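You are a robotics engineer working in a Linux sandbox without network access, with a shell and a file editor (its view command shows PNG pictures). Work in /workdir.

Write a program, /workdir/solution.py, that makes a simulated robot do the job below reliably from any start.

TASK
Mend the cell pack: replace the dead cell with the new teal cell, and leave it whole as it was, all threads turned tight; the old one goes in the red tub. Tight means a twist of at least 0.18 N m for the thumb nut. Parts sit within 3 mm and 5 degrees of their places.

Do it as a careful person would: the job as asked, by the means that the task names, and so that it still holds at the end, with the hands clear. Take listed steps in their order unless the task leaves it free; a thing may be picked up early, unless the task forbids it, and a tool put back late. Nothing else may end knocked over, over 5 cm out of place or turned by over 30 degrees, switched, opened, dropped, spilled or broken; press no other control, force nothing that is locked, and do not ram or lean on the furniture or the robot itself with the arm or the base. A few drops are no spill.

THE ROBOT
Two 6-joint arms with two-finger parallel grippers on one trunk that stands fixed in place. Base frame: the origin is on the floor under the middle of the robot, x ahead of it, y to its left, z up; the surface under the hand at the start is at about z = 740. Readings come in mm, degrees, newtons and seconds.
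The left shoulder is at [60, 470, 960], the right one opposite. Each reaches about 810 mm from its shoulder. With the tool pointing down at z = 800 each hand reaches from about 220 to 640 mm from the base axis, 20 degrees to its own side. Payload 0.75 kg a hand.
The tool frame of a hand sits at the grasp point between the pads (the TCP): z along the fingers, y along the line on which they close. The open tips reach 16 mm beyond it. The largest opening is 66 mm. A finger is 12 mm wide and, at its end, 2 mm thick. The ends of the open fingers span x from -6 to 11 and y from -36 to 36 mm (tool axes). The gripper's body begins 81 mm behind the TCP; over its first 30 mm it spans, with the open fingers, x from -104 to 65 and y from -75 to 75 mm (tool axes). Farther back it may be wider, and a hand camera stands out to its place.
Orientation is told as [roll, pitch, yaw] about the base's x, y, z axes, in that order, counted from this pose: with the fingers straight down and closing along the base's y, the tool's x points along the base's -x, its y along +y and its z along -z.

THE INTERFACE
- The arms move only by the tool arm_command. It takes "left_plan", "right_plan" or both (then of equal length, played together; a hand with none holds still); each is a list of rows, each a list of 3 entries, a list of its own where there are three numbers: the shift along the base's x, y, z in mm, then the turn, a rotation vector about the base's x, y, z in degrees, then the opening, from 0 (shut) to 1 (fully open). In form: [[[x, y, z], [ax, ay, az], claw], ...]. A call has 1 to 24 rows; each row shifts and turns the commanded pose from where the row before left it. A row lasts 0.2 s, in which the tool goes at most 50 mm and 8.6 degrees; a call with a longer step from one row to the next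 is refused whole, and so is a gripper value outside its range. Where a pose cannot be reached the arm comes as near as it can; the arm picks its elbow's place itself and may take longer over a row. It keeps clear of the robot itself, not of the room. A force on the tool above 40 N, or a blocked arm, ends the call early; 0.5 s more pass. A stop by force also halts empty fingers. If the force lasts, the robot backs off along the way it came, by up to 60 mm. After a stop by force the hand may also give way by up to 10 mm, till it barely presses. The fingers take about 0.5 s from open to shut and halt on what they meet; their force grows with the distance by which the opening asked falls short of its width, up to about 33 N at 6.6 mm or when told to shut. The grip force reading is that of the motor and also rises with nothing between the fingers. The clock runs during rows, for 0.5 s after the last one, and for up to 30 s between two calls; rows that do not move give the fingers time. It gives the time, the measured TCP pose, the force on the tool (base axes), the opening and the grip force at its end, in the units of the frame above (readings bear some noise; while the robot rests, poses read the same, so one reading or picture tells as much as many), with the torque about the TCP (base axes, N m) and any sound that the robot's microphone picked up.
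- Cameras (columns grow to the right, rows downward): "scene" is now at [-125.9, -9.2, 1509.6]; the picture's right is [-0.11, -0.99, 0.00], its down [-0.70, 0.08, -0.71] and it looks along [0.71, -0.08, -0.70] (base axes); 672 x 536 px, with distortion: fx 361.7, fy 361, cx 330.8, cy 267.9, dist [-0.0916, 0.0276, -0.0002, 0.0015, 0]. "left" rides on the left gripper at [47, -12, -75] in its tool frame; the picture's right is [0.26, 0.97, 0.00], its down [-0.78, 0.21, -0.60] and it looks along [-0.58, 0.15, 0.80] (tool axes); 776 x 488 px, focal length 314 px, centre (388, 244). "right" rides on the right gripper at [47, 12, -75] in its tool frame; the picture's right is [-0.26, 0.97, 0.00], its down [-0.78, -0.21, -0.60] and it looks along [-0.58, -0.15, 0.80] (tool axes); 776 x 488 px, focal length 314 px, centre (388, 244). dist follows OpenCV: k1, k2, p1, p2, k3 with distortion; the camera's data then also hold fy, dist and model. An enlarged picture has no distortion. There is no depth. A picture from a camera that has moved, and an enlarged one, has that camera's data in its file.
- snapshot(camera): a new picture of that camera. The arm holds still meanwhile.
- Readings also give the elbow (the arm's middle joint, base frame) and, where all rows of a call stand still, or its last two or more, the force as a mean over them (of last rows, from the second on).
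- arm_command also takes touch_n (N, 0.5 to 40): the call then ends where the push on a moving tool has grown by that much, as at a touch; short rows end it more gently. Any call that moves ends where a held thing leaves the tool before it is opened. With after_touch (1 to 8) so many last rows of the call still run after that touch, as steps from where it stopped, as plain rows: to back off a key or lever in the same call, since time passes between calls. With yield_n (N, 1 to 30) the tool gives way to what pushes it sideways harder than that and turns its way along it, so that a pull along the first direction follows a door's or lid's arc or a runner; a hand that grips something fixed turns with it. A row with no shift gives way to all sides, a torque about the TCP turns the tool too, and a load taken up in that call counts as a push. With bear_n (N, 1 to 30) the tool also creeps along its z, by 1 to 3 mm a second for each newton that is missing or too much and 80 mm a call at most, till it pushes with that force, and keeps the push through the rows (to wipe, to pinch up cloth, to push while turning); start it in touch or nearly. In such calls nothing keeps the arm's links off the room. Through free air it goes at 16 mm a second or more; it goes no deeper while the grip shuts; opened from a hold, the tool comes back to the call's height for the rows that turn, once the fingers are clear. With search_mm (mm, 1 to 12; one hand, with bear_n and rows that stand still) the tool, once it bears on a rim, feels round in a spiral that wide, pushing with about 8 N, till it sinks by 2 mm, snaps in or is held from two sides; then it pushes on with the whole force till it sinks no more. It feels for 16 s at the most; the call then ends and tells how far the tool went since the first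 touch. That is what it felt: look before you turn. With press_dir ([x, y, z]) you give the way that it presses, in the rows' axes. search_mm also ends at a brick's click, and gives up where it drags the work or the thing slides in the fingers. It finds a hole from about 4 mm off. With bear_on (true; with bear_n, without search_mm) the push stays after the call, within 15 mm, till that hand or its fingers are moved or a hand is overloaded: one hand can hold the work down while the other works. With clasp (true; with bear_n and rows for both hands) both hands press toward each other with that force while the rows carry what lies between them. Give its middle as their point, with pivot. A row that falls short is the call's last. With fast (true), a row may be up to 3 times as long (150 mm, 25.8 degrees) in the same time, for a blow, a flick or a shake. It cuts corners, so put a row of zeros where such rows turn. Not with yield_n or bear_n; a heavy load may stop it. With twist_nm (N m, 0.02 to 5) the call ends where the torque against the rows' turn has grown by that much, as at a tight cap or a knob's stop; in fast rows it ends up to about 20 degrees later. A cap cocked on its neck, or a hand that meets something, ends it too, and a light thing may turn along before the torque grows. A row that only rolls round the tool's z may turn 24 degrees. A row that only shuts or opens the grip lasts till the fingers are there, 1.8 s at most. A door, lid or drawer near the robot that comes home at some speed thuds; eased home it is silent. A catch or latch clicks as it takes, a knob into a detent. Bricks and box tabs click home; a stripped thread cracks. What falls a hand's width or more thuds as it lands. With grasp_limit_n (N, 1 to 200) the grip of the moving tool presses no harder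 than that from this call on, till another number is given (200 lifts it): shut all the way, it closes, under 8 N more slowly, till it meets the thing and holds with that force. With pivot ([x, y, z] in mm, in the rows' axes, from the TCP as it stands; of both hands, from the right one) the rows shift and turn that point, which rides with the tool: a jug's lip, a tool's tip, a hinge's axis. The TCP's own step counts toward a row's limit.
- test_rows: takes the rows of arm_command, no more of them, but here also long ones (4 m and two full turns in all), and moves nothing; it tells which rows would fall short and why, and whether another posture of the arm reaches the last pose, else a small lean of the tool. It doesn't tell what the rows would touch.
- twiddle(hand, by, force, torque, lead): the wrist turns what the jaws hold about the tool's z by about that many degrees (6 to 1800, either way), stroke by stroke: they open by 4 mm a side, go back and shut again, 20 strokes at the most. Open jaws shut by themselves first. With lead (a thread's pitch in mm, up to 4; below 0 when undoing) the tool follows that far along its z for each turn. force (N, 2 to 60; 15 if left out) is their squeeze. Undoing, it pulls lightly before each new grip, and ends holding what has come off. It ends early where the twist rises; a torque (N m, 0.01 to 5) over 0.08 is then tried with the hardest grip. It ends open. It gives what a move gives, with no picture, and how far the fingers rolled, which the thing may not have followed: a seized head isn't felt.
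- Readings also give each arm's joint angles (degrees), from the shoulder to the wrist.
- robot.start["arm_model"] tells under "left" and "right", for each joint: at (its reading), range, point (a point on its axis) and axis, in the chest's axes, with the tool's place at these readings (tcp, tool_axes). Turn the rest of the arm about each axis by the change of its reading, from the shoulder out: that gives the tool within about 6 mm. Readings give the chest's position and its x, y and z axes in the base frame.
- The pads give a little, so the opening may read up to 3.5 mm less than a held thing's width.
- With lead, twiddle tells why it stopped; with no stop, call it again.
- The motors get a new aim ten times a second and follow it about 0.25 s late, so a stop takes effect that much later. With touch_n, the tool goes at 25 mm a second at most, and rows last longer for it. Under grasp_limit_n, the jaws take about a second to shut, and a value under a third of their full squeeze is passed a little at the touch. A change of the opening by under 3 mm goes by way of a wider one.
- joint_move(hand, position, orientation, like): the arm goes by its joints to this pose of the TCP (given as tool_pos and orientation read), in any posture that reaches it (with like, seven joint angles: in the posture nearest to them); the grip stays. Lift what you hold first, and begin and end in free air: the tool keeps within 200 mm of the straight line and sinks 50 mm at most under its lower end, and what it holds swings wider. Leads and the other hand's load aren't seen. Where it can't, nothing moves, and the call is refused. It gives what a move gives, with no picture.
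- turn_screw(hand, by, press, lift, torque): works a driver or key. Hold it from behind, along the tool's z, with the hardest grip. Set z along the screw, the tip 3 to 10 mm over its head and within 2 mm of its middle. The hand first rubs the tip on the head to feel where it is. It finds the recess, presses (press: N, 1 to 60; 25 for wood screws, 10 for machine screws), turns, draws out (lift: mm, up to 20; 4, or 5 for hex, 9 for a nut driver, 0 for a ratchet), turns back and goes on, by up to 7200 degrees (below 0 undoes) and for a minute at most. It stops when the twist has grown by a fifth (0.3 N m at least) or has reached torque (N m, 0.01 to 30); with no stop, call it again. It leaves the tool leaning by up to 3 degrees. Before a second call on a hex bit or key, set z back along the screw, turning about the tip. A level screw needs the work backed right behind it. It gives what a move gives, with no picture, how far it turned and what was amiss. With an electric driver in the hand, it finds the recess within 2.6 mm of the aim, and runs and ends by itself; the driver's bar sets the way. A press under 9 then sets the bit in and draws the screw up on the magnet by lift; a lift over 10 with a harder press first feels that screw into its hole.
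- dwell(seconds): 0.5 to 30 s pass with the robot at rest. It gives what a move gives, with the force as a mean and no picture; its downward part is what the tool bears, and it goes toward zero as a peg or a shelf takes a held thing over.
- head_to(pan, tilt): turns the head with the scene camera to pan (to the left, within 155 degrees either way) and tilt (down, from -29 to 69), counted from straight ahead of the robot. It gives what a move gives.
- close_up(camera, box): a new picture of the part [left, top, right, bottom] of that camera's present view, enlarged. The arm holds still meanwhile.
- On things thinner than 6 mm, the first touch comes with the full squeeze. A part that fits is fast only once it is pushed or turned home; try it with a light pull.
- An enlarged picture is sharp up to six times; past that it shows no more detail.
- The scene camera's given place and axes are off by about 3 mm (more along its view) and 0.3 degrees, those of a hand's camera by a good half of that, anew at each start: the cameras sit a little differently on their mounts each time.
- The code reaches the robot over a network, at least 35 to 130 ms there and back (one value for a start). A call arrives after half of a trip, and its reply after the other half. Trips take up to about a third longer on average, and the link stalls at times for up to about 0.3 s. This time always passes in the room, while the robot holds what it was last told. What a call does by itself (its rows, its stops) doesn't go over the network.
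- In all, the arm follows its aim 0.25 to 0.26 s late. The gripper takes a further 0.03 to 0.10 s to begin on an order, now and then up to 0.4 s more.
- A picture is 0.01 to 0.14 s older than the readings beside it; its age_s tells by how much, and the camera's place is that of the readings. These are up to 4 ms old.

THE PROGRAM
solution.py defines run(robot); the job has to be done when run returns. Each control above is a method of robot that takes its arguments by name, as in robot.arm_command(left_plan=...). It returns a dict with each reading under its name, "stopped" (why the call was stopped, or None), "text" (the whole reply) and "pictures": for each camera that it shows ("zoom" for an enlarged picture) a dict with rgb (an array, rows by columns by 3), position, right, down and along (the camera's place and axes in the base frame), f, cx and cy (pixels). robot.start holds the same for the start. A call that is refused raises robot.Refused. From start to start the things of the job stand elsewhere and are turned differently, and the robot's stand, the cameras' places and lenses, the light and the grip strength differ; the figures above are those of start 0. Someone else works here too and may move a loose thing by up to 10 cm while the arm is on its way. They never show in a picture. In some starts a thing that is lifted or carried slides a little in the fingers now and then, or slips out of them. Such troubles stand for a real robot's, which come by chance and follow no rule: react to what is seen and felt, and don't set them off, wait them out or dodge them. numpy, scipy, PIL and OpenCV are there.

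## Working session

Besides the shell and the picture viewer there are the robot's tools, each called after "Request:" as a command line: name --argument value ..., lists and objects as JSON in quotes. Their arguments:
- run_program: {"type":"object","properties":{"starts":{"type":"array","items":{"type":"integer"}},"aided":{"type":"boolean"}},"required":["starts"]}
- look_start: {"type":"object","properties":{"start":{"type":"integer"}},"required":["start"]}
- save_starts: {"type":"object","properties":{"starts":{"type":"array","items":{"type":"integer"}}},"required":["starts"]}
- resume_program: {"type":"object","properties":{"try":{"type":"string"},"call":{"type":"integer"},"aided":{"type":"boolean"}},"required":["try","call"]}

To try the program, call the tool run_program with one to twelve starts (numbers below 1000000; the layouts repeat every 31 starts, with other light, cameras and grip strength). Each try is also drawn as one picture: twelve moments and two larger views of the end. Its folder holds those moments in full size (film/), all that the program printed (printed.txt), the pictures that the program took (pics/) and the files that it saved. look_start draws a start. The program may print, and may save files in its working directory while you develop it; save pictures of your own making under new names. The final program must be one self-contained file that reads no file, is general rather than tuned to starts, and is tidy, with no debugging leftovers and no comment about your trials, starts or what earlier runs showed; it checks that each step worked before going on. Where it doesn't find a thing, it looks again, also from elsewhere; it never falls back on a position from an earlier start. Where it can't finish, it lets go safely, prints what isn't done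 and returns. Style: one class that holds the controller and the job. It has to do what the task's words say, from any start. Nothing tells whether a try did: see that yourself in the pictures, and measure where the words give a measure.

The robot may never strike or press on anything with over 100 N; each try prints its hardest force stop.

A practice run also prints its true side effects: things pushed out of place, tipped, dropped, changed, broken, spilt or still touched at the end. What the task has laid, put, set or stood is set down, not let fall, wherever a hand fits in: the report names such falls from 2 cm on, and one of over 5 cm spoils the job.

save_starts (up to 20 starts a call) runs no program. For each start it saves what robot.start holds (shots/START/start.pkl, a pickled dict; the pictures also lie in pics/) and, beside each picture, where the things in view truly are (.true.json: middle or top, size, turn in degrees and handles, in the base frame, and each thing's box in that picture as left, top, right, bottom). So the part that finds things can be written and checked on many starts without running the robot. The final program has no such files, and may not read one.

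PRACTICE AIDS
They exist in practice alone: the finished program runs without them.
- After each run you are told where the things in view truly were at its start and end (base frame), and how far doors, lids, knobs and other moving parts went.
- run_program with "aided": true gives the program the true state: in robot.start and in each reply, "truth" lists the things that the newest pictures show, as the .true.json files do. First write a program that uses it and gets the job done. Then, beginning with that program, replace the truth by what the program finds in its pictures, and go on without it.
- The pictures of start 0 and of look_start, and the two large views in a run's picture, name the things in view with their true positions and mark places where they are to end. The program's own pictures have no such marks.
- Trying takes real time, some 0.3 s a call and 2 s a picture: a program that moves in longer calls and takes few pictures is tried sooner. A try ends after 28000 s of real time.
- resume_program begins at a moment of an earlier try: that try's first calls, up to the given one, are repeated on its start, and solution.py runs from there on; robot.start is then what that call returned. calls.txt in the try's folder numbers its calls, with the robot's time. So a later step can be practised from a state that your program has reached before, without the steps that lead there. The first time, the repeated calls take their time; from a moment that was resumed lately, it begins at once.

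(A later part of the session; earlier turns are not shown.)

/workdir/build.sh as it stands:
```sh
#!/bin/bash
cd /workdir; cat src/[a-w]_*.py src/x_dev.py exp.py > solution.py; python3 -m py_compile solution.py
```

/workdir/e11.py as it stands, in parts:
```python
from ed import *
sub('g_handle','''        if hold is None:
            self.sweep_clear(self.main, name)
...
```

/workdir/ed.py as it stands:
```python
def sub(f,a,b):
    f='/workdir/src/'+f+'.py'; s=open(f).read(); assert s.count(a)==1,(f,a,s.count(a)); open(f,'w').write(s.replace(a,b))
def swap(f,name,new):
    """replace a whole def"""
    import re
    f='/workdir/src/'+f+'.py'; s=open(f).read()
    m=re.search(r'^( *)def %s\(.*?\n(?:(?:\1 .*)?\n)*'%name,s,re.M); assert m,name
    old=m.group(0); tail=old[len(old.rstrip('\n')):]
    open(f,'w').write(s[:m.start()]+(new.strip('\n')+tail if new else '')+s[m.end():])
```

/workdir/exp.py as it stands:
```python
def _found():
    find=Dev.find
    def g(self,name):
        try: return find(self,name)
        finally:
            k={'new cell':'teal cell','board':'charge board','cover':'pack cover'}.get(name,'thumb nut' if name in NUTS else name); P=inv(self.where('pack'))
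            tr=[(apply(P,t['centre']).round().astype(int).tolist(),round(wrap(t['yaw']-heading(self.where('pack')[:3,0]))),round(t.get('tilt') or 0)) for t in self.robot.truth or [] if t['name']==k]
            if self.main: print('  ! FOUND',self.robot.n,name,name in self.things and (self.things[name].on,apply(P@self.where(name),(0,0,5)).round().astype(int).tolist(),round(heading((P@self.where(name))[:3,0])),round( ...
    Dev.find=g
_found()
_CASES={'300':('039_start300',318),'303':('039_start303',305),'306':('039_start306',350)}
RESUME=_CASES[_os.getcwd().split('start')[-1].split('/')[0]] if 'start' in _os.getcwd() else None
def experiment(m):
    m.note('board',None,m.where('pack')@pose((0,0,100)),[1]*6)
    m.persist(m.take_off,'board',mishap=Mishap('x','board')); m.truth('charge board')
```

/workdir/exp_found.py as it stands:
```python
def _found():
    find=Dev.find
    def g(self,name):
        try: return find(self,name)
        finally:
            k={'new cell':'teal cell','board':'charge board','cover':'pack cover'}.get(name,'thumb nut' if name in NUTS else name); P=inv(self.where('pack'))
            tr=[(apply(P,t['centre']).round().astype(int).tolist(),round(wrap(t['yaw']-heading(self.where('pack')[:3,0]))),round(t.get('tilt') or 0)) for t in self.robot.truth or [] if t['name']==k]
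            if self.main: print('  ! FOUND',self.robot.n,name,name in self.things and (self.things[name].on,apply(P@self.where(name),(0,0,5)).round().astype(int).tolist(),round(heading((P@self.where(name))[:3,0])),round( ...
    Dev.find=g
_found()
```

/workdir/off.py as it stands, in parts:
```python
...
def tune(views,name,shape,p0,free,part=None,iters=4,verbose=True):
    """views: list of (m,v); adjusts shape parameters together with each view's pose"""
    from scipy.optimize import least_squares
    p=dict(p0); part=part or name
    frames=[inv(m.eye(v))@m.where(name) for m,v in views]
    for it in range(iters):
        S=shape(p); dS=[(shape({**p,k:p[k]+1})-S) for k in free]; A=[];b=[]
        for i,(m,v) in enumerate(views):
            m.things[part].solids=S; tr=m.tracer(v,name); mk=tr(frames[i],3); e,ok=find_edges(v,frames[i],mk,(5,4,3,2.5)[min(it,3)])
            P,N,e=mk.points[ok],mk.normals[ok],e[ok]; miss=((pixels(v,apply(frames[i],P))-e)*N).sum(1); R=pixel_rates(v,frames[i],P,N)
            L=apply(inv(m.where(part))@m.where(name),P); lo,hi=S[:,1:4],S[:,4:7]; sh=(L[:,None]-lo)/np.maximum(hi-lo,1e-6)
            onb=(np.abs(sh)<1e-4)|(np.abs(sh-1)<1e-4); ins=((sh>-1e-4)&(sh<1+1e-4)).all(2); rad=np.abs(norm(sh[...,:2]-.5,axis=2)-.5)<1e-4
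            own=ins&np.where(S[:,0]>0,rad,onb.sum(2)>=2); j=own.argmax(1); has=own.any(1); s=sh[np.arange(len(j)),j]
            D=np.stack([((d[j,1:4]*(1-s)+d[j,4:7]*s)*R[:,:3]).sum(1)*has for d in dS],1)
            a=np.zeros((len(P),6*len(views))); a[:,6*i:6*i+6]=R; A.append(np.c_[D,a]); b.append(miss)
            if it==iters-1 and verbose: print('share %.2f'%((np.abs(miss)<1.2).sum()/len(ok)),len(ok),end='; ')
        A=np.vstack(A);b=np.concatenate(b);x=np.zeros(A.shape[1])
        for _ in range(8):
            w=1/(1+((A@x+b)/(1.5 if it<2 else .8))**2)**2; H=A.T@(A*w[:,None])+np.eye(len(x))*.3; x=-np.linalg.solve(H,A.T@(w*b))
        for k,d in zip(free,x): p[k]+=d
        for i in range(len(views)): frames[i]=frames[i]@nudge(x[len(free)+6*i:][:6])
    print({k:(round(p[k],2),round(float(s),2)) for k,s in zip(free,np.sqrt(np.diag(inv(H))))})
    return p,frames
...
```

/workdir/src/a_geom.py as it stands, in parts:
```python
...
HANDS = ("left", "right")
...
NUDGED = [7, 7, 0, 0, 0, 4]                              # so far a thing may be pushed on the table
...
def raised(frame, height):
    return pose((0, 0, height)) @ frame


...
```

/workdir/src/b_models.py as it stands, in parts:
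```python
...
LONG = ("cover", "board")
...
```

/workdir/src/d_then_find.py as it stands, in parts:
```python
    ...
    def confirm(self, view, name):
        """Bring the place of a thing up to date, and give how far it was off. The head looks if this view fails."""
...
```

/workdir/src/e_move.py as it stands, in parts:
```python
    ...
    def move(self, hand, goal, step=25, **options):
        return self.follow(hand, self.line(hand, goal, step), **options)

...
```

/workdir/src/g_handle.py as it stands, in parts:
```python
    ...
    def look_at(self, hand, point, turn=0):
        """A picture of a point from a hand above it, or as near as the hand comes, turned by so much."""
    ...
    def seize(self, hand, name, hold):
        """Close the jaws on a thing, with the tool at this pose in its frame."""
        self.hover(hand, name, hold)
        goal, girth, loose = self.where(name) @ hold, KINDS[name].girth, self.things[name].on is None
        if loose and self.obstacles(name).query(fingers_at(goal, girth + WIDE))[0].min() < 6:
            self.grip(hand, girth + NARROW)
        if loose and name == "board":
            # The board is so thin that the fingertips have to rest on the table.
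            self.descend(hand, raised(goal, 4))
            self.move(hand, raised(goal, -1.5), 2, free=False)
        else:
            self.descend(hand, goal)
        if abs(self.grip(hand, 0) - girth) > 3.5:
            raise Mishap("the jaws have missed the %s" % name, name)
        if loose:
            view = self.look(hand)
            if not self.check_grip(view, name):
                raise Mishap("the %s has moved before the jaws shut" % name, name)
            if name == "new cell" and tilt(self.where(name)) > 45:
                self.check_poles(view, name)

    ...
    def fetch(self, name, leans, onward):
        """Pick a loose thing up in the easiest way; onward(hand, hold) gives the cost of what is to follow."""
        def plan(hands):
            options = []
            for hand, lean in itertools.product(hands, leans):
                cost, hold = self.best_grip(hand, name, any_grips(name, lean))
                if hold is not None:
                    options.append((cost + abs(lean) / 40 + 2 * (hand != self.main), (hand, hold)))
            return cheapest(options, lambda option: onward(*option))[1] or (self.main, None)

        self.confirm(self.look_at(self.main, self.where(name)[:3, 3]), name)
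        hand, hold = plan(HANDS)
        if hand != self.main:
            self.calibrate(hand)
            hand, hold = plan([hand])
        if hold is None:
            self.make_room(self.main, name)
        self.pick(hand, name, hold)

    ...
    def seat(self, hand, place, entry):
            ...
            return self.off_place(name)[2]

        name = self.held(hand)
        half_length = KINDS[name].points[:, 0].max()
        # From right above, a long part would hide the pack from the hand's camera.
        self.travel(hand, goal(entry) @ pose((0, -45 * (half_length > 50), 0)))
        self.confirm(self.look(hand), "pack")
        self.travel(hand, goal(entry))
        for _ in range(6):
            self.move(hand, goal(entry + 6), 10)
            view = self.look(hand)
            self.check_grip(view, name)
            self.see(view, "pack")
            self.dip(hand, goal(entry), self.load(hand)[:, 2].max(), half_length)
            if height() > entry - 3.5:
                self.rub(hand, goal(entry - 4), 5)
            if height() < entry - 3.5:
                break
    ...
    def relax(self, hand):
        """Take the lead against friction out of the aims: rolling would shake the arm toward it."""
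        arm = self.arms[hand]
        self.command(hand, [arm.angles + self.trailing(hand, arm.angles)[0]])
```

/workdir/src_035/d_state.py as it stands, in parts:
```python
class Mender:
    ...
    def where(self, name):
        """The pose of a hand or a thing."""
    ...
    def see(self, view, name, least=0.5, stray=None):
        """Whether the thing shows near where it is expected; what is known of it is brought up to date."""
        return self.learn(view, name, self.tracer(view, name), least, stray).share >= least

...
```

View /tmp/a.png

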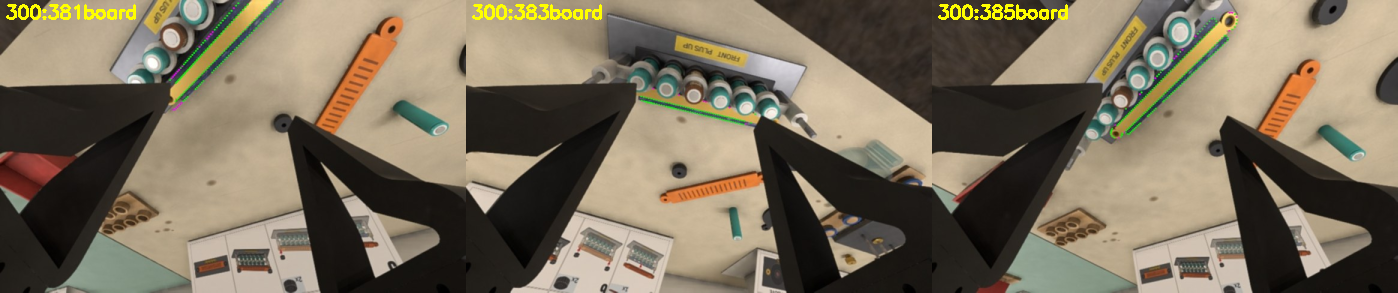

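```bash
cd /workdir && cat > e12.py <<'EOF'
from ed import *
sub('g_handle','''        self.confirm(self.look_at(self.main, self.where(name)[:3, 3]), name)
        hand, hold = plan(HANDS)
''','''        view = self.look_at(self.main, self.where(name)[:3, 3])
        if not (name in LONG and self.see(view, name, 0.8, NUDGED)):
            self.confirm(view, name)
        hand, hold = plan(HANDS)
''')
sub('g_handle','''            self.move(hand, raised(goal, -1.5), 2, free=False)
''','''            self.move(hand, raised(goal, -1.5), 2, free=False)
            self.relax(hand)
''')
sub('h_job','''        for _ in range(6):
            try:''','''        for _ in range(8):
            try:''')
EOF
python3 e12.py && cat exp_found.py > exp.py && printf 'RESUME=None\ndef experiment(m): job(m)\n' >> exp.py && ./build.sh && (OMP_NUM_THREADS=1 python3 mock.py 3 > /tmp/m3.txt 2>&1 & OMP_NUM_THREADS=1 python3 mock.py 17 > /tmp/m17.txt 2>&1; wait); tail -3 /tmp/m3.txt /tmp/m17.txt; grep -v "^  fit\|settle\|roll" /tmp/mock3/log.txt | cut -c1-120 | tail -30; grep -c . /tmp/mock17/log.txt; grep "again\|Error\|MARK end" /tmp/mock17/log.txt
```

```text
MARK 11 fit the cover 259 t 306.59999999999116
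  descend 266 left [530. 385. 759.] yaw -45 lean 0 [ 10.  41.  87.  -0.  52. -35.] 0.0s
  seize 268 33 0.1 3.1s
  dip 277 [-1.4  -1.26 12.88 -0.96  0.91] 0.1s
MARK 12 fit the first nut 282 t 322.9999999999902
  descend 289 left [560. 460. 760.] yaw 0 lean 0 [ 1. 45. 80. -0. 55.  1.] 0.0s
  seize 291 24 0.1 2.6s
  dip 300 [-1.04 -1.56  4.15 -0.34  1.45] 0.0s
MARK 13 tighten the first nut 304 t 339.5999999999893
  descend 310 left [430. 323. 864.] yaw -218 lean 0 [ 22.  18. 106.  -0.  57. 164.] 0.0s
  descend 320 left [430. 323. 860.] yaw -218 lean 0 [ 22.  18. 106.   0.  57. 164.] 0.0s
  ! 334 arm_command the torque grew []
  descend 347 left [430. 322. 859.] yaw -219 lean 0 [ 22.  18. 106.  -0.  56. 163.] 0.2s
  ! 349 arm_command the torque grew []
MARK 14 fit the second nut 352 t 419.7999999999847
  descend 360 left [560. 265. 760.] yaw -30 lean 1 [22. 52. 65. -1. 63. -7.] 0.1s
  seize 362 24 0.1 2.8s
  dip 371 [-1.29 -1.08  3.98  0.42  1.41] 0.1s
MARK 15 tighten the second nut 375 t 438.79999999998364
  descend 381 left [467. 134. 864.] yaw -236 lean 0 [ 39.  40.  66.   0.  73. 164.] 0.1s
  descend 391 left [466. 134. 860.] yaw -236 lean 0 [ 39.  41.  66.   0.  73. 164.] 0.0s
  ! 405 arm_command the torque grew []
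  descend 420 left [466. 134. 859.] yaw -236 lean 1 [ 40.  41.  67.  -1.  72. 164.] 0.2s
  ! 422 arm_command the torque grew []
MARK 16 put the pack back 425 t 521.7999999999817
  descend 430 left [448. 228. 842.] yaw -79 lean 0 [ 32.  29.  91.   0.  60. -47.] 0.1s
  seize 432 33 0.1 3.7s
MARK 17 clear the hands 437 t 534.9999999999847
MARK end 438 t 538.7999999999855
cpu 164.414061963
315
MARK end 442 t 570.9999999999928tail: option used in invalid context -- 3
```

Request:
run_program --starts '[400,401,402,403,404,405,406,407,408,409,410,411]' --aided true

```text
start 400: the program ran to its end; ended at 966 s after 440 calls; force stops 0; side effects: none; picture: runs/044_start400/film.png
truly, at the start (base frame, mm): cell pack base middle [399.0, 251.0, 794.0], turned -135.0 degrees; teal cell middle [445.0, 297.0, 785.0], turned -135.0 degrees; teal cell middle [427.0, 278.0, 785.0], turned -135.0 degrees; teal cell middle [408.0, 260.0, 785.0], turned -135.0 degrees; teal cell middle [568.0, 154.0, 772.0], turned -103.0 degrees; teal cell middle [372.0, 223.0, 785.0], turned -135.0 degrees; teal cell middle [354.0, 204.0, 785.0], turned -135.0 degrees; cell spacer middle [399.0, 251.0, 805.0], turned -135.0 degrees; charge board middle [399.0, 251.0, 823.0], turned -135.0 degrees; pack cover middle [399.0, 251.0, 832.0], turned -135.0 degrees; thumb nut middle [467.0, 319.0, 844.0], turned -135.0 degrees; thumb nut middle [332.0, 182.0, 844.0], turned -135.0 degrees; dead cell middle [390.0, 241.0, 785.0], turned -135.0 degrees; red tub top [382.0, -78.0, 744.0], turned -90.0 degrees; processor cooler middle [477.0, -545.0, 757.0], turned -90.0 degrees; turbine casing middle [362.0, 575.0, 762.0], turned 180.0 degrees
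truly, at the end (base frame, mm): cell pack base middle [402.0, 253.0, 794.0], turned -135.0 degrees; teal cell middle [447.0, 299.0, 785.0], turned -134.0 degrees; teal cell middle [429.0, 281.0, 785.0], turned -135.0 degrees; teal cell middle [411.0, 262.0, 785.0], turned -134.0 degrees; teal cell middle [393.0, 244.0, 785.0], turned 67.0 degrees; teal cell middle [375.0, 225.0, 785.0], turned -135.0 degrees; teal cell middle [356.0, 207.0, 785.0], turned -135.0 degrees; cell spacer middle [402.0, 253.0, 805.0], turned -135.0 degrees; charge board middle [401.0, 253.0, 823.0], turned -135.0 degrees; pack cover middle [402.0, 253.0, 832.0], turned -135.0 degrees; thumb nut middle [469.0, 321.0, 844.0], turned 95.0 degrees; thumb nut middle [334.0, 185.0, 844.0], turned 3.0 degrees; dead cell middle [373.0, -97.0, 753.0], turned -8.0 degrees; red tub top [382.0, -78.0, 744.0], turned -90.0 degrees; turbine casing middle [362.0, 575.0, 762.0], turned 180.0 degrees; spacer ring middle [337.0, 682.0, 760.0], turned -90.0 degrees

start 401: the program ran to its end; ended at 1075 s after 507 calls; force stops 0; side effects: none; picture: runs/044_start401/film.png
truly, at the start (base frame, mm): cell pack base middle [421.0, 50.0, 794.0], turned -57.0 degrees; teal cell middle [386.0, 104.0, 785.0], turned -57.0 degrees; teal cell middle [400.0, 83.0, 785.0], turned -57.0 degrees; teal cell middle [414.0, 61.0, 785.0], turned -57.0 degrees; teal cell middle [531.0, -105.0, 772.0], turned 59.0 degrees; teal cell middle [442.0, 17.0, 785.0], turned -57.0 degrees; teal cell middle [456.0, -5.0, 785.0], turned -57.0 degrees; cell spacer middle [421.0, 50.0, 805.0], turned -57.0 degrees; charge board middle [421.0, 49.0, 823.0], turned -57.0 degrees; pack cover middle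 [421.0, 50.0, 832.0], turned -57.0 degrees; thumb nut middle [369.0, 130.0, 844.0], turned -57.0 degrees; thumb nut middle [473.0, -31.0, 844.0], turned -57.0 degrees; dead cell middle [428.0, 39.0, 785.0], turned -57.0 degrees; red tub top [382.0, -228.0, 744.0], turned -90.0 degrees; reject tub middle [382.0, -228.0, 757.0], turned -90.0 degrees; turbine casing middle [362.0, 425.0, 762.0], turned 180.0 degrees
truly, at the end (base frame, mm): cell pack base middle [420.0, 56.0, 794.0], turned -57.0 degrees; teal cell middle [385.0, 111.0, 785.0], turned -57.0 degrees; teal cell middle [399.0, 89.0, 785.0], turned -57.0 degrees; teal cell middle [413.0, 67.0, 785.0], turned -57.0 degrees; teal cell middle [427.0, 45.0, 785.0], turned 134.0 degrees; teal cell middle [442.0, 24.0, 785.0], turned -57.0 degrees; teal cell middle [456.0, 2.0, 785.0], turned -57.0 degrees; cell spacer middle [421.0, 56.0, 805.0], turned -57.0 degrees; charge board middle [420.0, 57.0, 823.0], turned -57.0 degrees; pack cover middle [420.0, 56.0, 832.0], turned -57.0 degrees; thumb nut middle [367.0, 137.0, 844.0], turned -156.0 degrees; thumb nut middle [473.0, -24.0, 844.0], turned -71.0 degrees; dead cell middle [388.0, -225.0, 753.0], turned -155.0 degrees; red tub top [382.0, -228.0, 744.0], turned -90.0 degrees; spacer ring middle [337.0, 532.0, 760.0], turned -90.0 degrees; spacer ring middle [395.0, 532.0, 760.0], turned -90.0 degrees

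start 402: the program ran to its end; ended at 868 s after 425 calls; force stops 0; side effects: none; picture: runs/044_start402/film.png
truly, at the start (base frame, mm): cell pack base middle [510.0, 278.0, 794.0], turned -150.0 degrees; teal cell middle [566.0, 310.0, 785.0], turned -150.0 degrees; teal cell middle [544.0, 297.0, 785.0], turned -150.0 degrees; teal cell middle [521.0, 284.0, 785.0], turned -150.0 degrees; teal cell middle [525.0, 146.0, 772.0], turned -39.0 degrees; teal cell middle [476.0, 258.0, 785.0], turned -150.0 degrees; teal cell middle [454.0, 245.0, 785.0], turned -150.0 degrees; cell spacer middle [510.0, 278.0, 805.0], turned -150.0 degrees; charge board middle [510.0, 278.0, 823.0], turned -150.0 degrees; pack cover middle [510.0, 278.0, 832.0], turned -150.0 degrees; thumb nut middle [593.0, 326.0, 844.0], turned -150.0 degrees; thumb nut middle [427.0, 230.0, 844.0], turned -150.0 degrees; dead cell middle [499.0, 271.0, 785.0], turned -150.0 degrees; red tub top [382.0, -28.0, 744.0], turned -90.0 degrees; reject tub middle [382.0, -28.0, 757.0], turned -90.0 degrees; cell holder middle [537.0, -28.0, 750.0], turned -90.0 degrees
truly, at the end (base frame, mm): cell pack base middle [511.0, 278.0, 794.0], turned -148.0 degrees; teal cell middle [567.0, 312.0, 785.0], turned -148.0 degrees; teal cell middle [545.0, 299.0, 785.0], turned -148.0 degrees; teal cell middle [523.0, 285.0, 785.0], turned -148.0 degrees; teal cell middle [501.0, 271.0, 785.0], turned 26.0 degrees; teal cell middle [479.0, 258.0, 785.0], turned -148.0 degrees; teal cell middle [457.0, 244.0, 785.0], turned -148.0 degrees; cell spacer middle [511.0, 278.0, 805.0], turned -148.0 degrees; charge board middle [512.0, 279.0, 823.0], turned -148.0 degrees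; pack cover middle [512.0, 278.0, 832.0], turned -148.0 degrees; thumb nut middle [593.0, 329.0, 844.0], turned -74.0 degrees; thumb nut middle [430.0, 227.0, 844.0], turned 31.0 degrees; dead cell middle [397.0, -50.0, 753.0], turned -108.0 degrees; red tub top [382.0, -28.0, 744.0], turned -90.0 degrees; turbine casing middle [362.0, 625.0, 762.0], turned 180.0 degrees; spacer ring middle [337.0, 732.0, 760.0], turned -90.0 degrees

start 403: the program ran to its end; ended at 1034 s after 475 calls; force stops 0; side effects: none; picture: runs/044_start403/film.png
truly, at the start (base frame, mm): cell pack base middle [522.0, 136.0, 794.0], turned -93.0 degrees; teal cell middle [526.0, 201.0, 785.0], turned -93.0 degrees; teal cell middle [524.0, 175.0, 785.0], turned -93.0 degrees; teal cell middle [523.0, 149.0, 785.0], turned -93.0 degrees; teal cell middle [671.0, -154.0, 772.0], turned 57.0 degrees; teal cell middle [520.0, 97.0, 785.0], turned -93.0 degrees; teal cell middle [518.0, 71.0, 785.0], turned -93.0 degrees; cell spacer middle [522.0, 136.0, 805.0], turned -93.0 degrees; charge board middle [521.0, 136.0, 823.0], turned -93.0 degrees; pack cover middle [522.0, 136.0, 832.0], turned -93.0 degrees; thumb nut middle [528.0, 231.0, 844.0], turned -93.0 degrees; thumb nut middle [516.0, 40.0, 844.0], turned -93.0 degrees; dead cell middle [521.0, 123.0, 785.0], turned -93.0 degrees; red tub top [531.0, -73.0, 744.0], turned -9.0 degrees; reject tub middle [531.0, -73.0, 757.0], turned -9.0 degrees; turbine casing middle [412.0, 425.0, 762.0], turned 180.0 degrees
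truly, at the end (base frame, mm): cell pack base middle [518.0, 139.0, 794.0], turned -93.0 degrees; teal cell middle [522.0, 204.0, 785.0], turned -93.0 degrees; teal cell middle [521.0, 178.0, 785.0], turned -93.0 degrees; teal cell middle [519.0, 152.0, 785.0], turned -93.0 degrees; teal cell middle [518.0, 127.0, 785.0], turned 51.0 degrees; teal cell middle [516.0, 100.0, 785.0], turned -93.0 degrees; teal cell middle [515.0, 75.0, 785.0], turned -94.0 degrees; cell spacer middle [519.0, 140.0, 805.0], turned -93.0 degrees; charge board middle [518.0, 139.0, 823.0], turned -93.0 degrees; pack cover middle [519.0, 140.0, 832.0], turned -93.0 degrees; thumb nut middle [524.0, 235.0, 844.0], turned -174.0 degrees; thumb nut middle [513.0, 43.0, 844.0], turned 153.0 degrees; dead cell middle [548.0, -94.0, 753.0], turned 49.0 degrees; red tub top [531.0, -73.0, 744.0], turned -9.0 degrees; spacer ring middle [387.0, 532.0, 760.0], turned -90.0 degrees; spacer ring middle [445.0, 532.0, 760.0], turned -90.0 degrees

start 404: the program ran to its end; ended at 990 s after 480 calls; force stops 0; side effects: none; picture: runs/044_start404/film.png
truly, at the start (base frame, mm): cell pack base middle [591.0, 226.0, 794.0], turned -75.0 degrees; teal cell middle [574.0, 289.0, 785.0], turned -75.0 degrees; teal cell middle [580.0, 264.0, 785.0], turned -75.0 degrees; teal cell middle [587.0, 239.0, 785.0], turned -75.0 degrees; teal cell middle [515.0, -68.0, 772.0], turned -140.0 degrees; teal cell middle [601.0, 188.0, 785.0], turned -75.0 degrees; teal cell middle [608.0, 163.0, 785.0], turned -75.0 degrees; cell spacer middle [591.0, 226.0, 805.0], turned -75.0 degrees; charge board middle [590.0, 226.0, 823.0], turned -75.0 degrees; pack cover middle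 [591.0, 226.0, 832.0], turned -75.0 degrees; thumb nut middle [565.0, 319.0, 844.0], turned -75.0 degrees; thumb nut middle [616.0, 134.0, 844.0], turned -75.0 degrees; dead cell middle [594.0, 214.0, 785.0], turned -75.0 degrees; red tub top [432.0, -28.0, 744.0], turned -90.0 degrees; reject tub middle [432.0, -28.0, 757.0], turned -90.0 degrees; cell holder middle [587.0, -28.0, 750.0], turned -90.0 degrees
truly, at the end (base frame, mm): cell pack base middle [588.0, 231.0, 794.0], turned -75.0 degrees; teal cell middle [571.0, 293.0, 785.0], turned -75.0 degrees; teal cell middle [578.0, 268.0, 785.0], turned -75.0 degrees; teal cell middle [585.0, 244.0, 785.0], turned -75.0 degrees; teal cell middle [592.0, 219.0, 785.0], turned -115.0 degrees; teal cell middle [599.0, 194.0, 785.0], turned -75.0 degrees; teal cell middle [606.0, 169.0, 785.0], turned -75.0 degrees; cell spacer middle [588.0, 231.0, 805.0], turned -75.0 degrees; charge board middle [587.0, 231.0, 823.0], turned -74.0 degrees; pack cover middle [588.0, 231.0, 832.0], turned -74.0 degrees; thumb nut middle [563.0, 324.0, 844.0], turned -117.0 degrees; thumb nut middle [614.0, 139.0, 844.0], turned -134.0 degrees; dead cell middle [432.0, -49.0, 753.0], turned 177.0 degrees; red tub top [432.0, -28.0, 744.0], turned -90.0 degrees; turbine casing middle [412.0, 625.0, 762.0], turned -180.0 degrees; spacer ring middle [387.0, 732.0, 760.0], turned -90.0 degrees

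start 405: the program ran to its end; ended at 1073 s after 505 calls; force stops 0; side effects: none; picture: runs/044_start405/film.png
truly, at the start (base frame, mm): cell pack base middle [491.0, 87.0, 794.0], turned -110.0 degrees; teal cell middle [514.0, 148.0, 785.0], turned -110.0 degrees; teal cell middle [505.0, 124.0, 785.0], turned -110.0 degrees; teal cell middle [496.0, 100.0, 785.0], turned -110.0 degrees; teal cell middle [570.0, -81.0, 781.0], turned -5.0 degrees; teal cell middle [478.0, 51.0, 785.0], turned -110.0 degrees; teal cell middle [468.0, 26.0, 785.0], turned -110.0 degrees; cell spacer middle [491.0, 87.0, 805.0], turned -110.0 degrees; charge board middle [491.0, 88.0, 823.0], turned -110.0 degrees; pack cover middle [491.0, 87.0, 832.0], turned -110.0 degrees; thumb nut middle [525.0, 177.0, 844.0], turned -110.0 degrees; thumb nut middle [458.0, -3.0, 844.0], turned -110.0 degrees; dead cell middle [487.0, 75.0, 785.0], turned -110.0 degrees; red tub top [382.0, -128.0, 744.0], turned -90.0 degrees; reject tub middle [382.0, -128.0, 757.0], turned -90.0 degrees; cell holder middle [576.0, -135.0, 750.0], turned -91.0 degrees
truly, at the end (base frame, mm): cell pack base middle [486.0, 88.0, 794.0], turned -111.0 degrees; teal cell middle [509.0, 148.0, 785.0], turned -111.0 degrees; teal cell middle [500.0, 124.0, 785.0], turned -112.0 degrees; teal cell middle [490.0, 100.0, 785.0], turned -111.0 degrees; teal cell middle [481.0, 76.0, 785.0], turned -28.0 degrees; teal cell middle [471.0, 52.0, 785.0], turned -111.0 degrees; teal cell middle [463.0, 27.0, 785.0], turned -111.0 degrees; cell spacer middle [485.0, 88.0, 805.0], turned -111.0 degrees; charge board middle [485.0, 88.0, 823.0], turned -111.0 degrees; pack cover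 middle [486.0, 88.0, 832.0], turned -111.0 degrees; thumb nut middle [520.0, 177.0, 844.0], turned 147.0 degrees; thumb nut middle [451.0, -2.0, 844.0], turned 89.0 degrees; dead cell middle [374.0, -148.0, 753.0], turned -12.0 degrees; red tub top [382.0, -128.0, 744.0], turned -90.0 degrees; turbine casing middle [362.0, 525.0, 762.0], turned 180.0 degrees; spacer ring middle [337.0, 632.0, 760.0], turned -90.0 degrees

start 406: the program ran to its end; ended at 954 s after 449 calls; force stops 0; side effects: none; picture: runs/044_start406/film.png
truly, at the start (base frame, mm): cell pack base middle [499.0, 178.0, 794.0], turned -79.0 degrees; teal cell middle [487.0, 242.0, 785.0], turned -79.0 degrees; teal cell middle [491.0, 217.0, 785.0], turned -79.0 degrees; teal cell middle [496.0, 191.0, 785.0], turned -79.0 degrees; teal cell middle [596.0, 43.0, 772.0], turned -41.0 degrees; teal cell middle [506.0, 140.0, 785.0], turned -79.0 degrees; teal cell middle [511.0, 115.0, 785.0], turned -79.0 degrees; cell spacer middle [499.0, 178.0, 805.0], turned -79.0 degrees; charge board middle [498.0, 178.0, 823.0], turned -79.0 degrees; pack cover middle [499.0, 178.0, 832.0], turned -79.0 degrees; thumb nut middle [481.0, 273.0, 844.0], turned -79.0 degrees; thumb nut middle [516.0, 84.0, 844.0], turned -79.0 degrees; dead cell middle [501.0, 166.0, 785.0], turned -79.0 degrees; red tub top [382.0, -128.0, 744.0], turned -90.0 degrees; reject tub middle [382.0, -128.0, 757.0], turned -90.0 degrees; cell holder middle [537.0, -128.0, 750.0], turned -90.0 degrees
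truly, at the end (base frame, mm): cell pack base middle [492.0, 180.0, 794.0], turned -79.0 degrees; teal cell middle [480.0, 244.0, 785.0], turned -79.0 degrees; teal cell middle [485.0, 218.0, 785.0], turned -79.0 degrees; teal cell middle [490.0, 193.0, 785.0], turned -79.0 degrees; teal cell middle [495.0, 168.0, 785.0], turned -168.0 degrees; teal cell middle [500.0, 142.0, 785.0], turned -79.0 degrees; teal cell middle [505.0, 116.0, 785.0], turned -79.0 degrees; cell spacer middle [492.0, 181.0, 805.0], turned -79.0 degrees; charge board middle [492.0, 180.0, 823.0], turned -79.0 degrees; pack cover middle [493.0, 180.0, 832.0], turned -79.0 degrees; thumb nut middle [474.0, 274.0, 844.0], turned -164.0 degrees; thumb nut middle [510.0, 86.0, 844.0], turned -115.0 degrees; dead cell middle [383.0, -150.0, 753.0], turned 179.0 degrees; red tub top [382.0, -128.0, 744.0], turned -90.0 degrees; turbine casing middle [362.0, 525.0, 762.0], turned 180.0 degrees; spacer ring middle [337.0, 632.0, 760.0], turned -90.0 degrees

start 407: the program ran to its end; ended at 925 s after 450 calls; force stops 0; side effects: none; picture: runs/044_start407/film.png
truly, at the start (base frame, mm): cell pack base middle [401.0, 121.0, 794.0], turned -56.0 degrees; teal cell middle [365.0, 175.0, 785.0], turned -56.0 degrees; teal cell middle [379.0, 153.0, 785.0], turned -56.0 degrees; teal cell middle [394.0, 131.0, 785.0], turned -56.0 degrees; teal cell middle [397.0, -44.0, 772.0], turned -13.0 degrees; teal cell middle [423.0, 88.0, 785.0], turned -56.0 degrees; teal cell middle [437.0, 67.0, 785.0], turned -56.0 degrees; cell spacer middle [401.0, 121.0, 805.0], turned -56.0 degrees; charge board middle [400.0, 120.0, 823.0], turned -56.0 degrees; pack cover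 middle [401.0, 121.0, 832.0], turned -56.0 degrees; thumb nut middle [347.0, 200.0, 844.0], turned -56.0 degrees; thumb nut middle [454.0, 41.0, 844.0], turned -56.0 degrees; dead cell middle [408.0, 110.0, 785.0], turned -56.0 degrees; red tub top [382.0, -228.0, 744.0], turned -90.0 degrees; reject tub middle [382.0, -228.0, 757.0], turned -90.0 degrees; turbine casing middle [362.0, 425.0, 762.0], turned 180.0 degrees
truly, at the end (base frame, mm): cell pack base middle [399.0, 128.0, 794.0], turned -55.0 degrees; teal cell middle [362.0, 182.0, 785.0], turned -55.0 degrees; teal cell middle [377.0, 160.0, 785.0], turned -55.0 degrees; teal cell middle [392.0, 139.0, 785.0], turned -55.0 degrees; teal cell middle [407.0, 118.0, 785.0], turned -17.0 degrees; teal cell middle [421.0, 96.0, 785.0], turned -55.0 degrees; teal cell middle [436.0, 75.0, 785.0], turned -55.0 degrees; cell spacer middle [399.0, 128.0, 805.0], turned -55.0 degrees; charge board middle [398.0, 128.0, 823.0], turned -55.0 degrees; pack cover middle [399.0, 128.0, 832.0], turned -55.0 degrees; thumb nut middle [344.0, 207.0, 844.0], turned -105.0 degrees; thumb nut middle [453.0, 49.0, 844.0], turned -97.0 degrees; dead cell middle [377.0, -225.0, 753.0], turned 14.0 degrees; red tub top [382.0, -228.0, 744.0], turned -90.0 degrees; spacer ring middle [337.0, 532.0, 760.0], turned -90.0 degrees; spacer ring middle [395.0, 532.0, 760.0], turned -90.0 degrees

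start 408: the program ran to its end; ended at 965 s after 431 calls; force stops 0; side effects: none; picture: runs/044_start408/film.png
truly, at the start (base frame, mm): cell pack base middle [475.0, 216.0, 794.0], turned -106.0 degrees; teal cell middle [493.0, 278.0, 785.0], turned -106.0 degrees; teal cell middle [486.0, 253.0, 785.0], turned -106.0 degrees; teal cell middle [479.0, 228.0, 785.0], turned -106.0 degrees; teal cell middle [639.0, 115.0, 772.0], turned 174.0 degrees; teal cell middle [464.0, 178.0, 785.0], turned -106.0 degrees; teal cell middle [457.0, 153.0, 785.0], turned -106.0 degrees; cell spacer middle [475.0, 216.0, 805.0], turned -106.0 degrees; charge board middle [475.0, 216.0, 823.0], turned -106.0 degrees; pack cover middle [475.0, 216.0, 832.0], turned -106.0 degrees; thumb nut middle [502.0, 308.0, 844.0], turned -106.0 degrees; thumb nut middle [448.0, 123.0, 844.0], turned -106.0 degrees; dead cell middle [472.0, 203.0, 785.0], turned -106.0 degrees; red tub top [432.0, -28.0, 744.0], turned -90.0 degrees; reject tub middle [432.0, -28.0, 757.0], turned -90.0 degrees; cell holder middle [587.0, -28.0, 750.0], turned -90.0 degrees
truly, at the end (base frame, mm): cell pack base middle [478.0, 217.0, 794.0], turned -109.0 degrees; teal cell middle [499.0, 278.0, 785.0], turned -109.0 degrees; teal cell middle [491.0, 254.0, 785.0], turned -109.0 degrees; teal cell middle [482.0, 229.0, 785.0], turned -109.0 degrees; teal cell middle [474.0, 205.0, 785.0], turned -168.0 degrees; teal cell middle [465.0, 180.0, 785.0], turned -109.0 degrees; teal cell middle [457.0, 156.0, 785.0], turned -109.0 degrees; cell spacer middle [477.0, 217.0, 805.0], turned -109.0 degrees; charge board middle [478.0, 218.0, 823.0], turned -109.0 degrees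; pack cover middle [478.0, 217.0, 832.0], turned -109.0 degrees; thumb nut middle [509.0, 308.0, 844.0], turned 161.0 degrees; thumb nut middle [447.0, 126.0, 844.0], turned 141.0 degrees; dead cell middle [447.0, -47.0, 753.0], turned 77.0 degrees; red tub top [432.0, -28.0, 744.0], turned -90.0 degrees; turbine casing middle [412.0, 625.0, 762.0], turned -180.0 degrees; spacer ring middle [387.0, 732.0, 760.0], turned -90.0 degrees

start 409: the program ran to its end; ended at 964 s after 468 calls; force stops 0; side effects: none; picture: runs/044_start409/film.png
truly, at the start (base frame, mm): cell pack base middle [427.0, 100.0, 794.0], turned -79.0 degrees; teal cell middle [414.0, 164.0, 785.0], turned -79.0 degrees; teal cell middle [419.0, 139.0, 785.0], turned -79.0 degrees; teal cell middle [424.0, 113.0, 785.0], turned -79.0 degrees; teal cell middle [572.0, -11.0, 772.0], turned 123.0 degrees; teal cell middle [434.0, 62.0, 785.0], turned -79.0 degrees; teal cell middle [440.0, 37.0, 785.0], turned -79.0 degrees; cell spacer middle [427.0, 100.0, 805.0], turned -79.0 degrees; charge board middle [426.0, 100.0, 823.0], turned -79.0 degrees; pack cover middle [427.0, 100.0, 832.0], turned -79.0 degrees; thumb nut middle [408.0, 194.0, 844.0], turned -79.0 degrees; thumb nut middle [446.0, 6.0, 844.0], turned -79.0 degrees; dead cell middle [429.0, 88.0, 785.0], turned -79.0 degrees; red tub top [382.0, -128.0, 744.0], turned -90.0 degrees; reject tub middle [382.0, -128.0, 757.0], turned -90.0 degrees; cell holder middle [537.0, -128.0, 750.0], turned -90.0 degrees
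truly, at the end (base frame, mm): cell pack base middle [426.0, 105.0, 794.0], turned -78.0 degrees; teal cell middle [413.0, 168.0, 785.0], turned -78.0 degrees; teal cell middle [418.0, 143.0, 785.0], turned -78.0 degrees; teal cell middle [423.0, 118.0, 785.0], turned -78.0 degrees; teal cell middle [429.0, 92.0, 785.0], turned -133.0 degrees; teal cell middle [434.0, 67.0, 785.0], turned -78.0 degrees; teal cell middle [440.0, 41.0, 785.0], turned -78.0 degrees; cell spacer middle [427.0, 105.0, 805.0], turned -78.0 degrees; charge board middle [425.0, 104.0, 823.0], turned -78.0 degrees; pack cover middle [426.0, 105.0, 832.0], turned -78.0 degrees; thumb nut middle [406.0, 199.0, 844.0], turned 150.0 degrees; thumb nut middle [446.0, 11.0, 844.0], turned -133.0 degrees; dead cell middle [376.0, -150.0, 753.0], turned -11.0 degrees; red tub top [382.0, -128.0, 744.0], turned -90.0 degrees; turbine casing middle [362.0, 525.0, 762.0], turned 180.0 degrees; spacer ring middle [337.0, 632.0, 760.0], turned -90.0 degrees

start 410: the program ran to its end; ended at 960 s after 451 calls; force stops 0; side effects: none; picture: runs/044_start410/film.png
truly, at the start (base frame, mm): cell pack base middle [401.0, 105.0, 794.0], turned -102.0 degrees; teal cell middle [414.0, 169.0, 785.0], turned -102.0 degrees; teal cell middle [409.0, 143.0, 785.0], turned -102.0 degrees; teal cell middle [404.0, 118.0, 785.0], turned -102.0 degrees; teal cell middle [484.0, -93.0, 772.0], turned -130.0 degrees; teal cell middle [393.0, 67.0, 785.0], turned -102.0 degrees; teal cell middle [388.0, 42.0, 785.0], turned -102.0 degrees; cell spacer middle [401.0, 105.0, 805.0], turned -102.0 degrees; charge board middle [401.0, 105.0, 823.0], turned -102.0 degrees; pack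 cover middle [401.0, 105.0, 832.0], turned -102.0 degrees; thumb nut middle [420.0, 199.0, 844.0], turned -102.0 degrees; thumb nut middle [382.0, 11.0, 844.0], turned -102.0 degrees; dead cell middle [398.0, 93.0, 785.0], turned -102.0 degrees; red tub top [382.0, -228.0, 744.0], turned -90.0 degrees; reject tub middle [382.0, -228.0, 757.0], turned -90.0 degrees; cell holder middle [537.0, -228.0, 750.0], turned -90.0 degrees
truly, at the end (base frame, mm): cell pack base middle [401.0, 111.0, 794.0], turned -101.0 degrees; teal cell middle [414.0, 174.0, 785.0], turned -101.0 degrees; teal cell middle [409.0, 149.0, 785.0], turned -101.0 degrees; teal cell middle [404.0, 124.0, 785.0], turned -101.0 degrees; teal cell middle [399.0, 98.0, 785.0], turned -131.0 degrees; teal cell middle [394.0, 73.0, 785.0], turned -101.0 degrees; teal cell middle [389.0, 47.0, 785.0], turned -101.0 degrees; cell spacer middle [401.0, 111.0, 805.0], turned -101.0 degrees; charge board middle [401.0, 111.0, 823.0], turned -101.0 degrees; pack cover middle [401.0, 111.0, 832.0], turned -101.0 degrees; thumb nut middle [420.0, 205.0, 844.0], turned 118.0 degrees; thumb nut middle [383.0, 17.0, 844.0], turned -118.0 degrees; dead cell middle [385.0, -225.0, 753.0], turned -156.0 degrees; red tub top [382.0, -228.0, 744.0], turned -90.0 degrees; spacer ring middle [337.0, 532.0, 760.0], turned -90.0 degrees; spacer ring middle [395.0, 532.0, 760.0], turned -90.0 degrees

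start 411: the program ran to its end; ended at 1022 s after 487 calls; force stops 0; side effects: none; picture: runs/044_start411/film.png
truly, at the start (base frame, mm): cell pack base middle [497.0, 156.0, 794.0], turned -76.0 degrees; teal cell middle [481.0, 219.0, 785.0], turned -76.0 degrees; teal cell middle [487.0, 193.0, 785.0], turned -76.0 degrees; teal cell middle [494.0, 168.0, 785.0], turned -76.0 degrees; teal cell middle [593.0, -54.0, 772.0], turned -11.0 degrees; teal cell middle [506.0, 118.0, 785.0], turned -76.0 degrees; teal cell middle [513.0, 93.0, 785.0], turned -76.0 degrees; cell spacer middle [497.0, 156.0, 805.0], turned -76.0 degrees; charge board middle [496.0, 155.0, 823.0], turned -76.0 degrees; pack cover middle [497.0, 156.0, 832.0], turned -76.0 degrees; thumb nut middle [473.0, 249.0, 844.0], turned -76.0 degrees; thumb nut middle [520.0, 62.0, 844.0], turned -76.0 degrees; dead cell middle [500.0, 143.0, 785.0], turned -76.0 degrees; red tub top [382.0, -78.0, 744.0], turned -90.0 degrees; reject tub middle [382.0, -78.0, 757.0], turned -90.0 degrees; cell holder middle [537.0, -78.0, 750.0], turned -90.0 degrees
truly, at the end (base frame, mm): cell pack base middle [493.0, 162.0, 794.0], turned -75.0 degrees; teal cell middle [476.0, 224.0, 785.0], turned -75.0 degrees; teal cell middle [483.0, 199.0, 785.0], turned -75.0 degrees; teal cell middle [490.0, 175.0, 785.0], turned -75.0 degrees; teal cell middle [497.0, 149.0, 785.0], turned 54.0 degrees; teal cell middle [503.0, 125.0, 785.0], turned -75.0 degrees; teal cell middle [510.0, 100.0, 785.0], turned -74.0 degrees; cell spacer middle [494.0, 162.0, 805.0], turned -75.0 degrees; charge board middle [493.0, 162.0, 823.0], turned -75.0 degrees; pack cover middle [493.0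, 161.0, 832.0], turned -75.0 degrees; thumb nut middle [467.0, 255.0, 844.0], turned -139.0 degrees; thumb nut middle [518.0, 69.0, 844.0], turned -153.0 degrees; dead cell middle [373.0, -98.0, 753.0], turned -11.0 degrees; red tub top [382.0, -78.0, 744.0], turned -90.0 degrees; turbine casing middle [362.0, 575.0, 762.0], turned -180.0 degrees; spacer ring middle [337.0, 682.0, 760.0], turned -90.0 degrees
```

```bash
cd /workdir && grep -h "again\|FOUND\|Traceback" runs/044_*/log.txt | cut -c1-160; echo; python3 - <<'EOF'
import glob,re,numpy as np
F=[]
for f in sorted(glob.glob('runs/044_*/log.txt')):
    t=open(f).read()
    F+=[max(int(a),int(b)) for a,b in re.findall(r' F (\d+) (\d+)',t)]
    print(f[14:17],'dips',t.count(' dip '),'rubs',t.count(' rub '),'cpu',t.split('cpu')[-1].strip()[:5], 'sounds',set(re.findall(r"'([^']*(?:thud|crack|click)[^']*)'",t)))
print(np.percentile(F,[50,90,99,100]))
EOF
sed -n '/MARK 13/,/MARK 14/p' runs/044_start408/log.txt | cut -c1-250
```

```text
  ! FOUND 202 dead cell False true [([273, 219, 13], 126, 90)]
  ! FOUND 236 dead cell False true [([339, -197, 13], -98, 90)]
  ! FOUND 202 dead cell False true [([267, 224, 13], 42, 90)]
  ! FOUND 226 dead cell False true [([287, 119, 13], 143, 90)]
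the board is not where it was; trying again
  ! FOUND 274 board (None, [9, 81, 5], 4, 1) true [([9, 83, 5], 4, 0)]
  ! FOUND 223 dead cell False true [([311, -148, 13], -109, 90)]
  ! FOUND 224 dead cell False true [([301, 49, 13], 98, 90)]
the left arm was stopped in row 14 (left hand): the held thing left the tool; the commanded pose is now the measured one; trying again
  ! FOUND 217 dead cell False true [([344, -128, 13], -102, 90)]
  ! FOUND 216 dead cell False true [([325, -217, 13], 70, 90)]
  ! FOUND 208 dead cell False true [([259, 50, 13], -176, 90)]
  ! FOUND 221 dead cell False true [([297, -80, 13], 65, 90)]
  ! FOUND 224 dead cell False true [([351, 71, 13], -54, 90)]
  ! FOUND 223 dead cell False true [([265, -145, 13], 59, 90)]
the board has slipped from the fingers; trying again
  ! FOUND 278 board (None, [-108, 114, 6], 27, 1) true [([-108, 114, 5], 27, 0)]

400 dips 5 rubs 1 cpu 150.0 sounds set()
401 dips 6 rubs 2 cpu 193.8 sounds set()
402 dips 5 rubs 0 cpu 110.5 sounds set()
403 dips 5 rubs 0 cpu 231.6 sounds set()
404 dips 5 rubs 1 cpu 132.1 sounds set()
405 dips 5 rubs 1 cpu 143.2 sounds set()
406 dips 5 rubs 2 cpu 137.9 sounds set()
407 dips 5 rubs 0 cpu 103.4 sounds set()
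408 dips 5 rubs 0 cpu 143.4 sounds set()
409 dips 5 rubs 1 cpu 121.8 sounds set()
410 dips 5 rubs 0 cpu 128.4 sounds set()
411 dips 6 rubs 1 cpu 181.8 sounds set()
[ 6. 13. 20. 27.]
MARK 13 tighten the first nut 319 t 669.5
  fit 322 left pack 463 0.92  [ 0.1 -0.2 -0.2 -0.1 -0.   0. ]
  fit 322 left first nut 44 0.85  [-0.1 -0.2  0.1  0.   0.   0. ]
  roll 324 [-95.3  -0.3 150.3] J6 164 Mz 0.01 o 40.1 0.0s
  settle 325 1 [-0.8  0.7 -2.5] [ 0.3  0.8 -0.4 -0.1 -0.2  0.1] F 6 5
  descend 326 left [502. 308. 864.] yaw -215 lean 0 [ 18.  29.  86.   7.  65. 164.] 0.0s
  roll 328 [-95.3  -0.8 123.4] J6 -163 Mz 0.08 o 23.3 0.0s
  roll 329 [-94.7   0.2 124.7] J6 163 Mz -0.04 o 39.4 0.0s
  roll 331 [-96.6   0.1 124.2] J6 -163 Mz 0.02 o 23.7 0.0s
  roll 332 [-94.8   0.3 124. ] J6 163 Mz -0.04 o 39.7 0.0s
  roll 334 [-97.1   1.1 123.6] J6 -163 Mz 0.02 o 23.5 0.1s
  roll 335 [-95.7   0.2 124.1] J6 163 Mz -0.04 o 39.3 0.0s
  roll 337 [-97.8   0.9 123.1] J6 -163 Mz 0.03 o 23.9 0.0s
  roll 338 [-97.4   0.2 123. ] J6 164 Mz -0.03 o 39.6 0.0s
  settle 338 1 [-0.6 -1.2 -3.1] [ 0.4  0.4 -0.1  0.3 -0.4  0. ] F 2 12
  descend 339 left [502. 308. 860.] yaw -215 lean 1 [ 17.  30.  86.   7.  65. 163.] 0.0s
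  roll 341 [-97.5  -0.5 120. ] J6 -163 Mz 0.08 o 23.7 0.0s
  roll 342 [-95.   0. 120.] J6 164 Mz 0.01 o 39.6 0.0s
  roll 344 [-98.5   0.1 120. ] J6 -163 Mz 0.1 o 23.7 0.0s
  roll 345 [-96.7   0.1 120.6] J6 163 Mz -0.08 o 39.6 0.0s
  ! 347 arm_command stopped in row 17 (left hand): the torque grew by the amount asked; the commanded pose is now the measured one []
  roll 347 [-102.6    0.3  121.3] J6 -49 Mz -0.1 o 22.4 0.0s
  fit 350 left pack 164 0.91 WIDE [-2.8  2.3 -0.1 -0.   0.  -1.5]
  fit 350 left first nut 47 0.91  [ 0.1 -0.1  0.5  0.   0.   0. ]
  fit 353 left pack 429 0.89  [-1.1 -0.1 -0.3 -0.1 -0.  -0.2]
  fit 353 left first nut 39 0.84  [ 0.3  0.  -0.6 -0.   0.   0. ]
  roll 355 [-94.8   0.5 149.1] J6 164 Mz -0.03 o 40.3 0.0s
  settle 356 0 [-0.9  0.4 -0. ] [-0.9  0.4 -0.   0.   0.3  0. ] F 6 6
  descend 356 left [509. 310. 858.] yaw -214 lean 0 [ 17.  31.  85.   7.  64. 164.] 0.0s
  ! 358 arm_command stopped in row 4 (left hand): the torque grew by the amount asked; the commanded pose is now the measured one []
  roll 358 [-93.3   2.  118. ] J6 131 Mz -0.24 o 23.5 0.0s
  fit 361 left pack 199 0.74  [-0.8 -0.4 -0.2  0.   0.  -0.2]
  fit 361 left first nut 45 0.87  [ 0.5 -0.2  0.2  0.   0.1  0. ]
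MARK 14 fit the second nut 361 t 795.3
```

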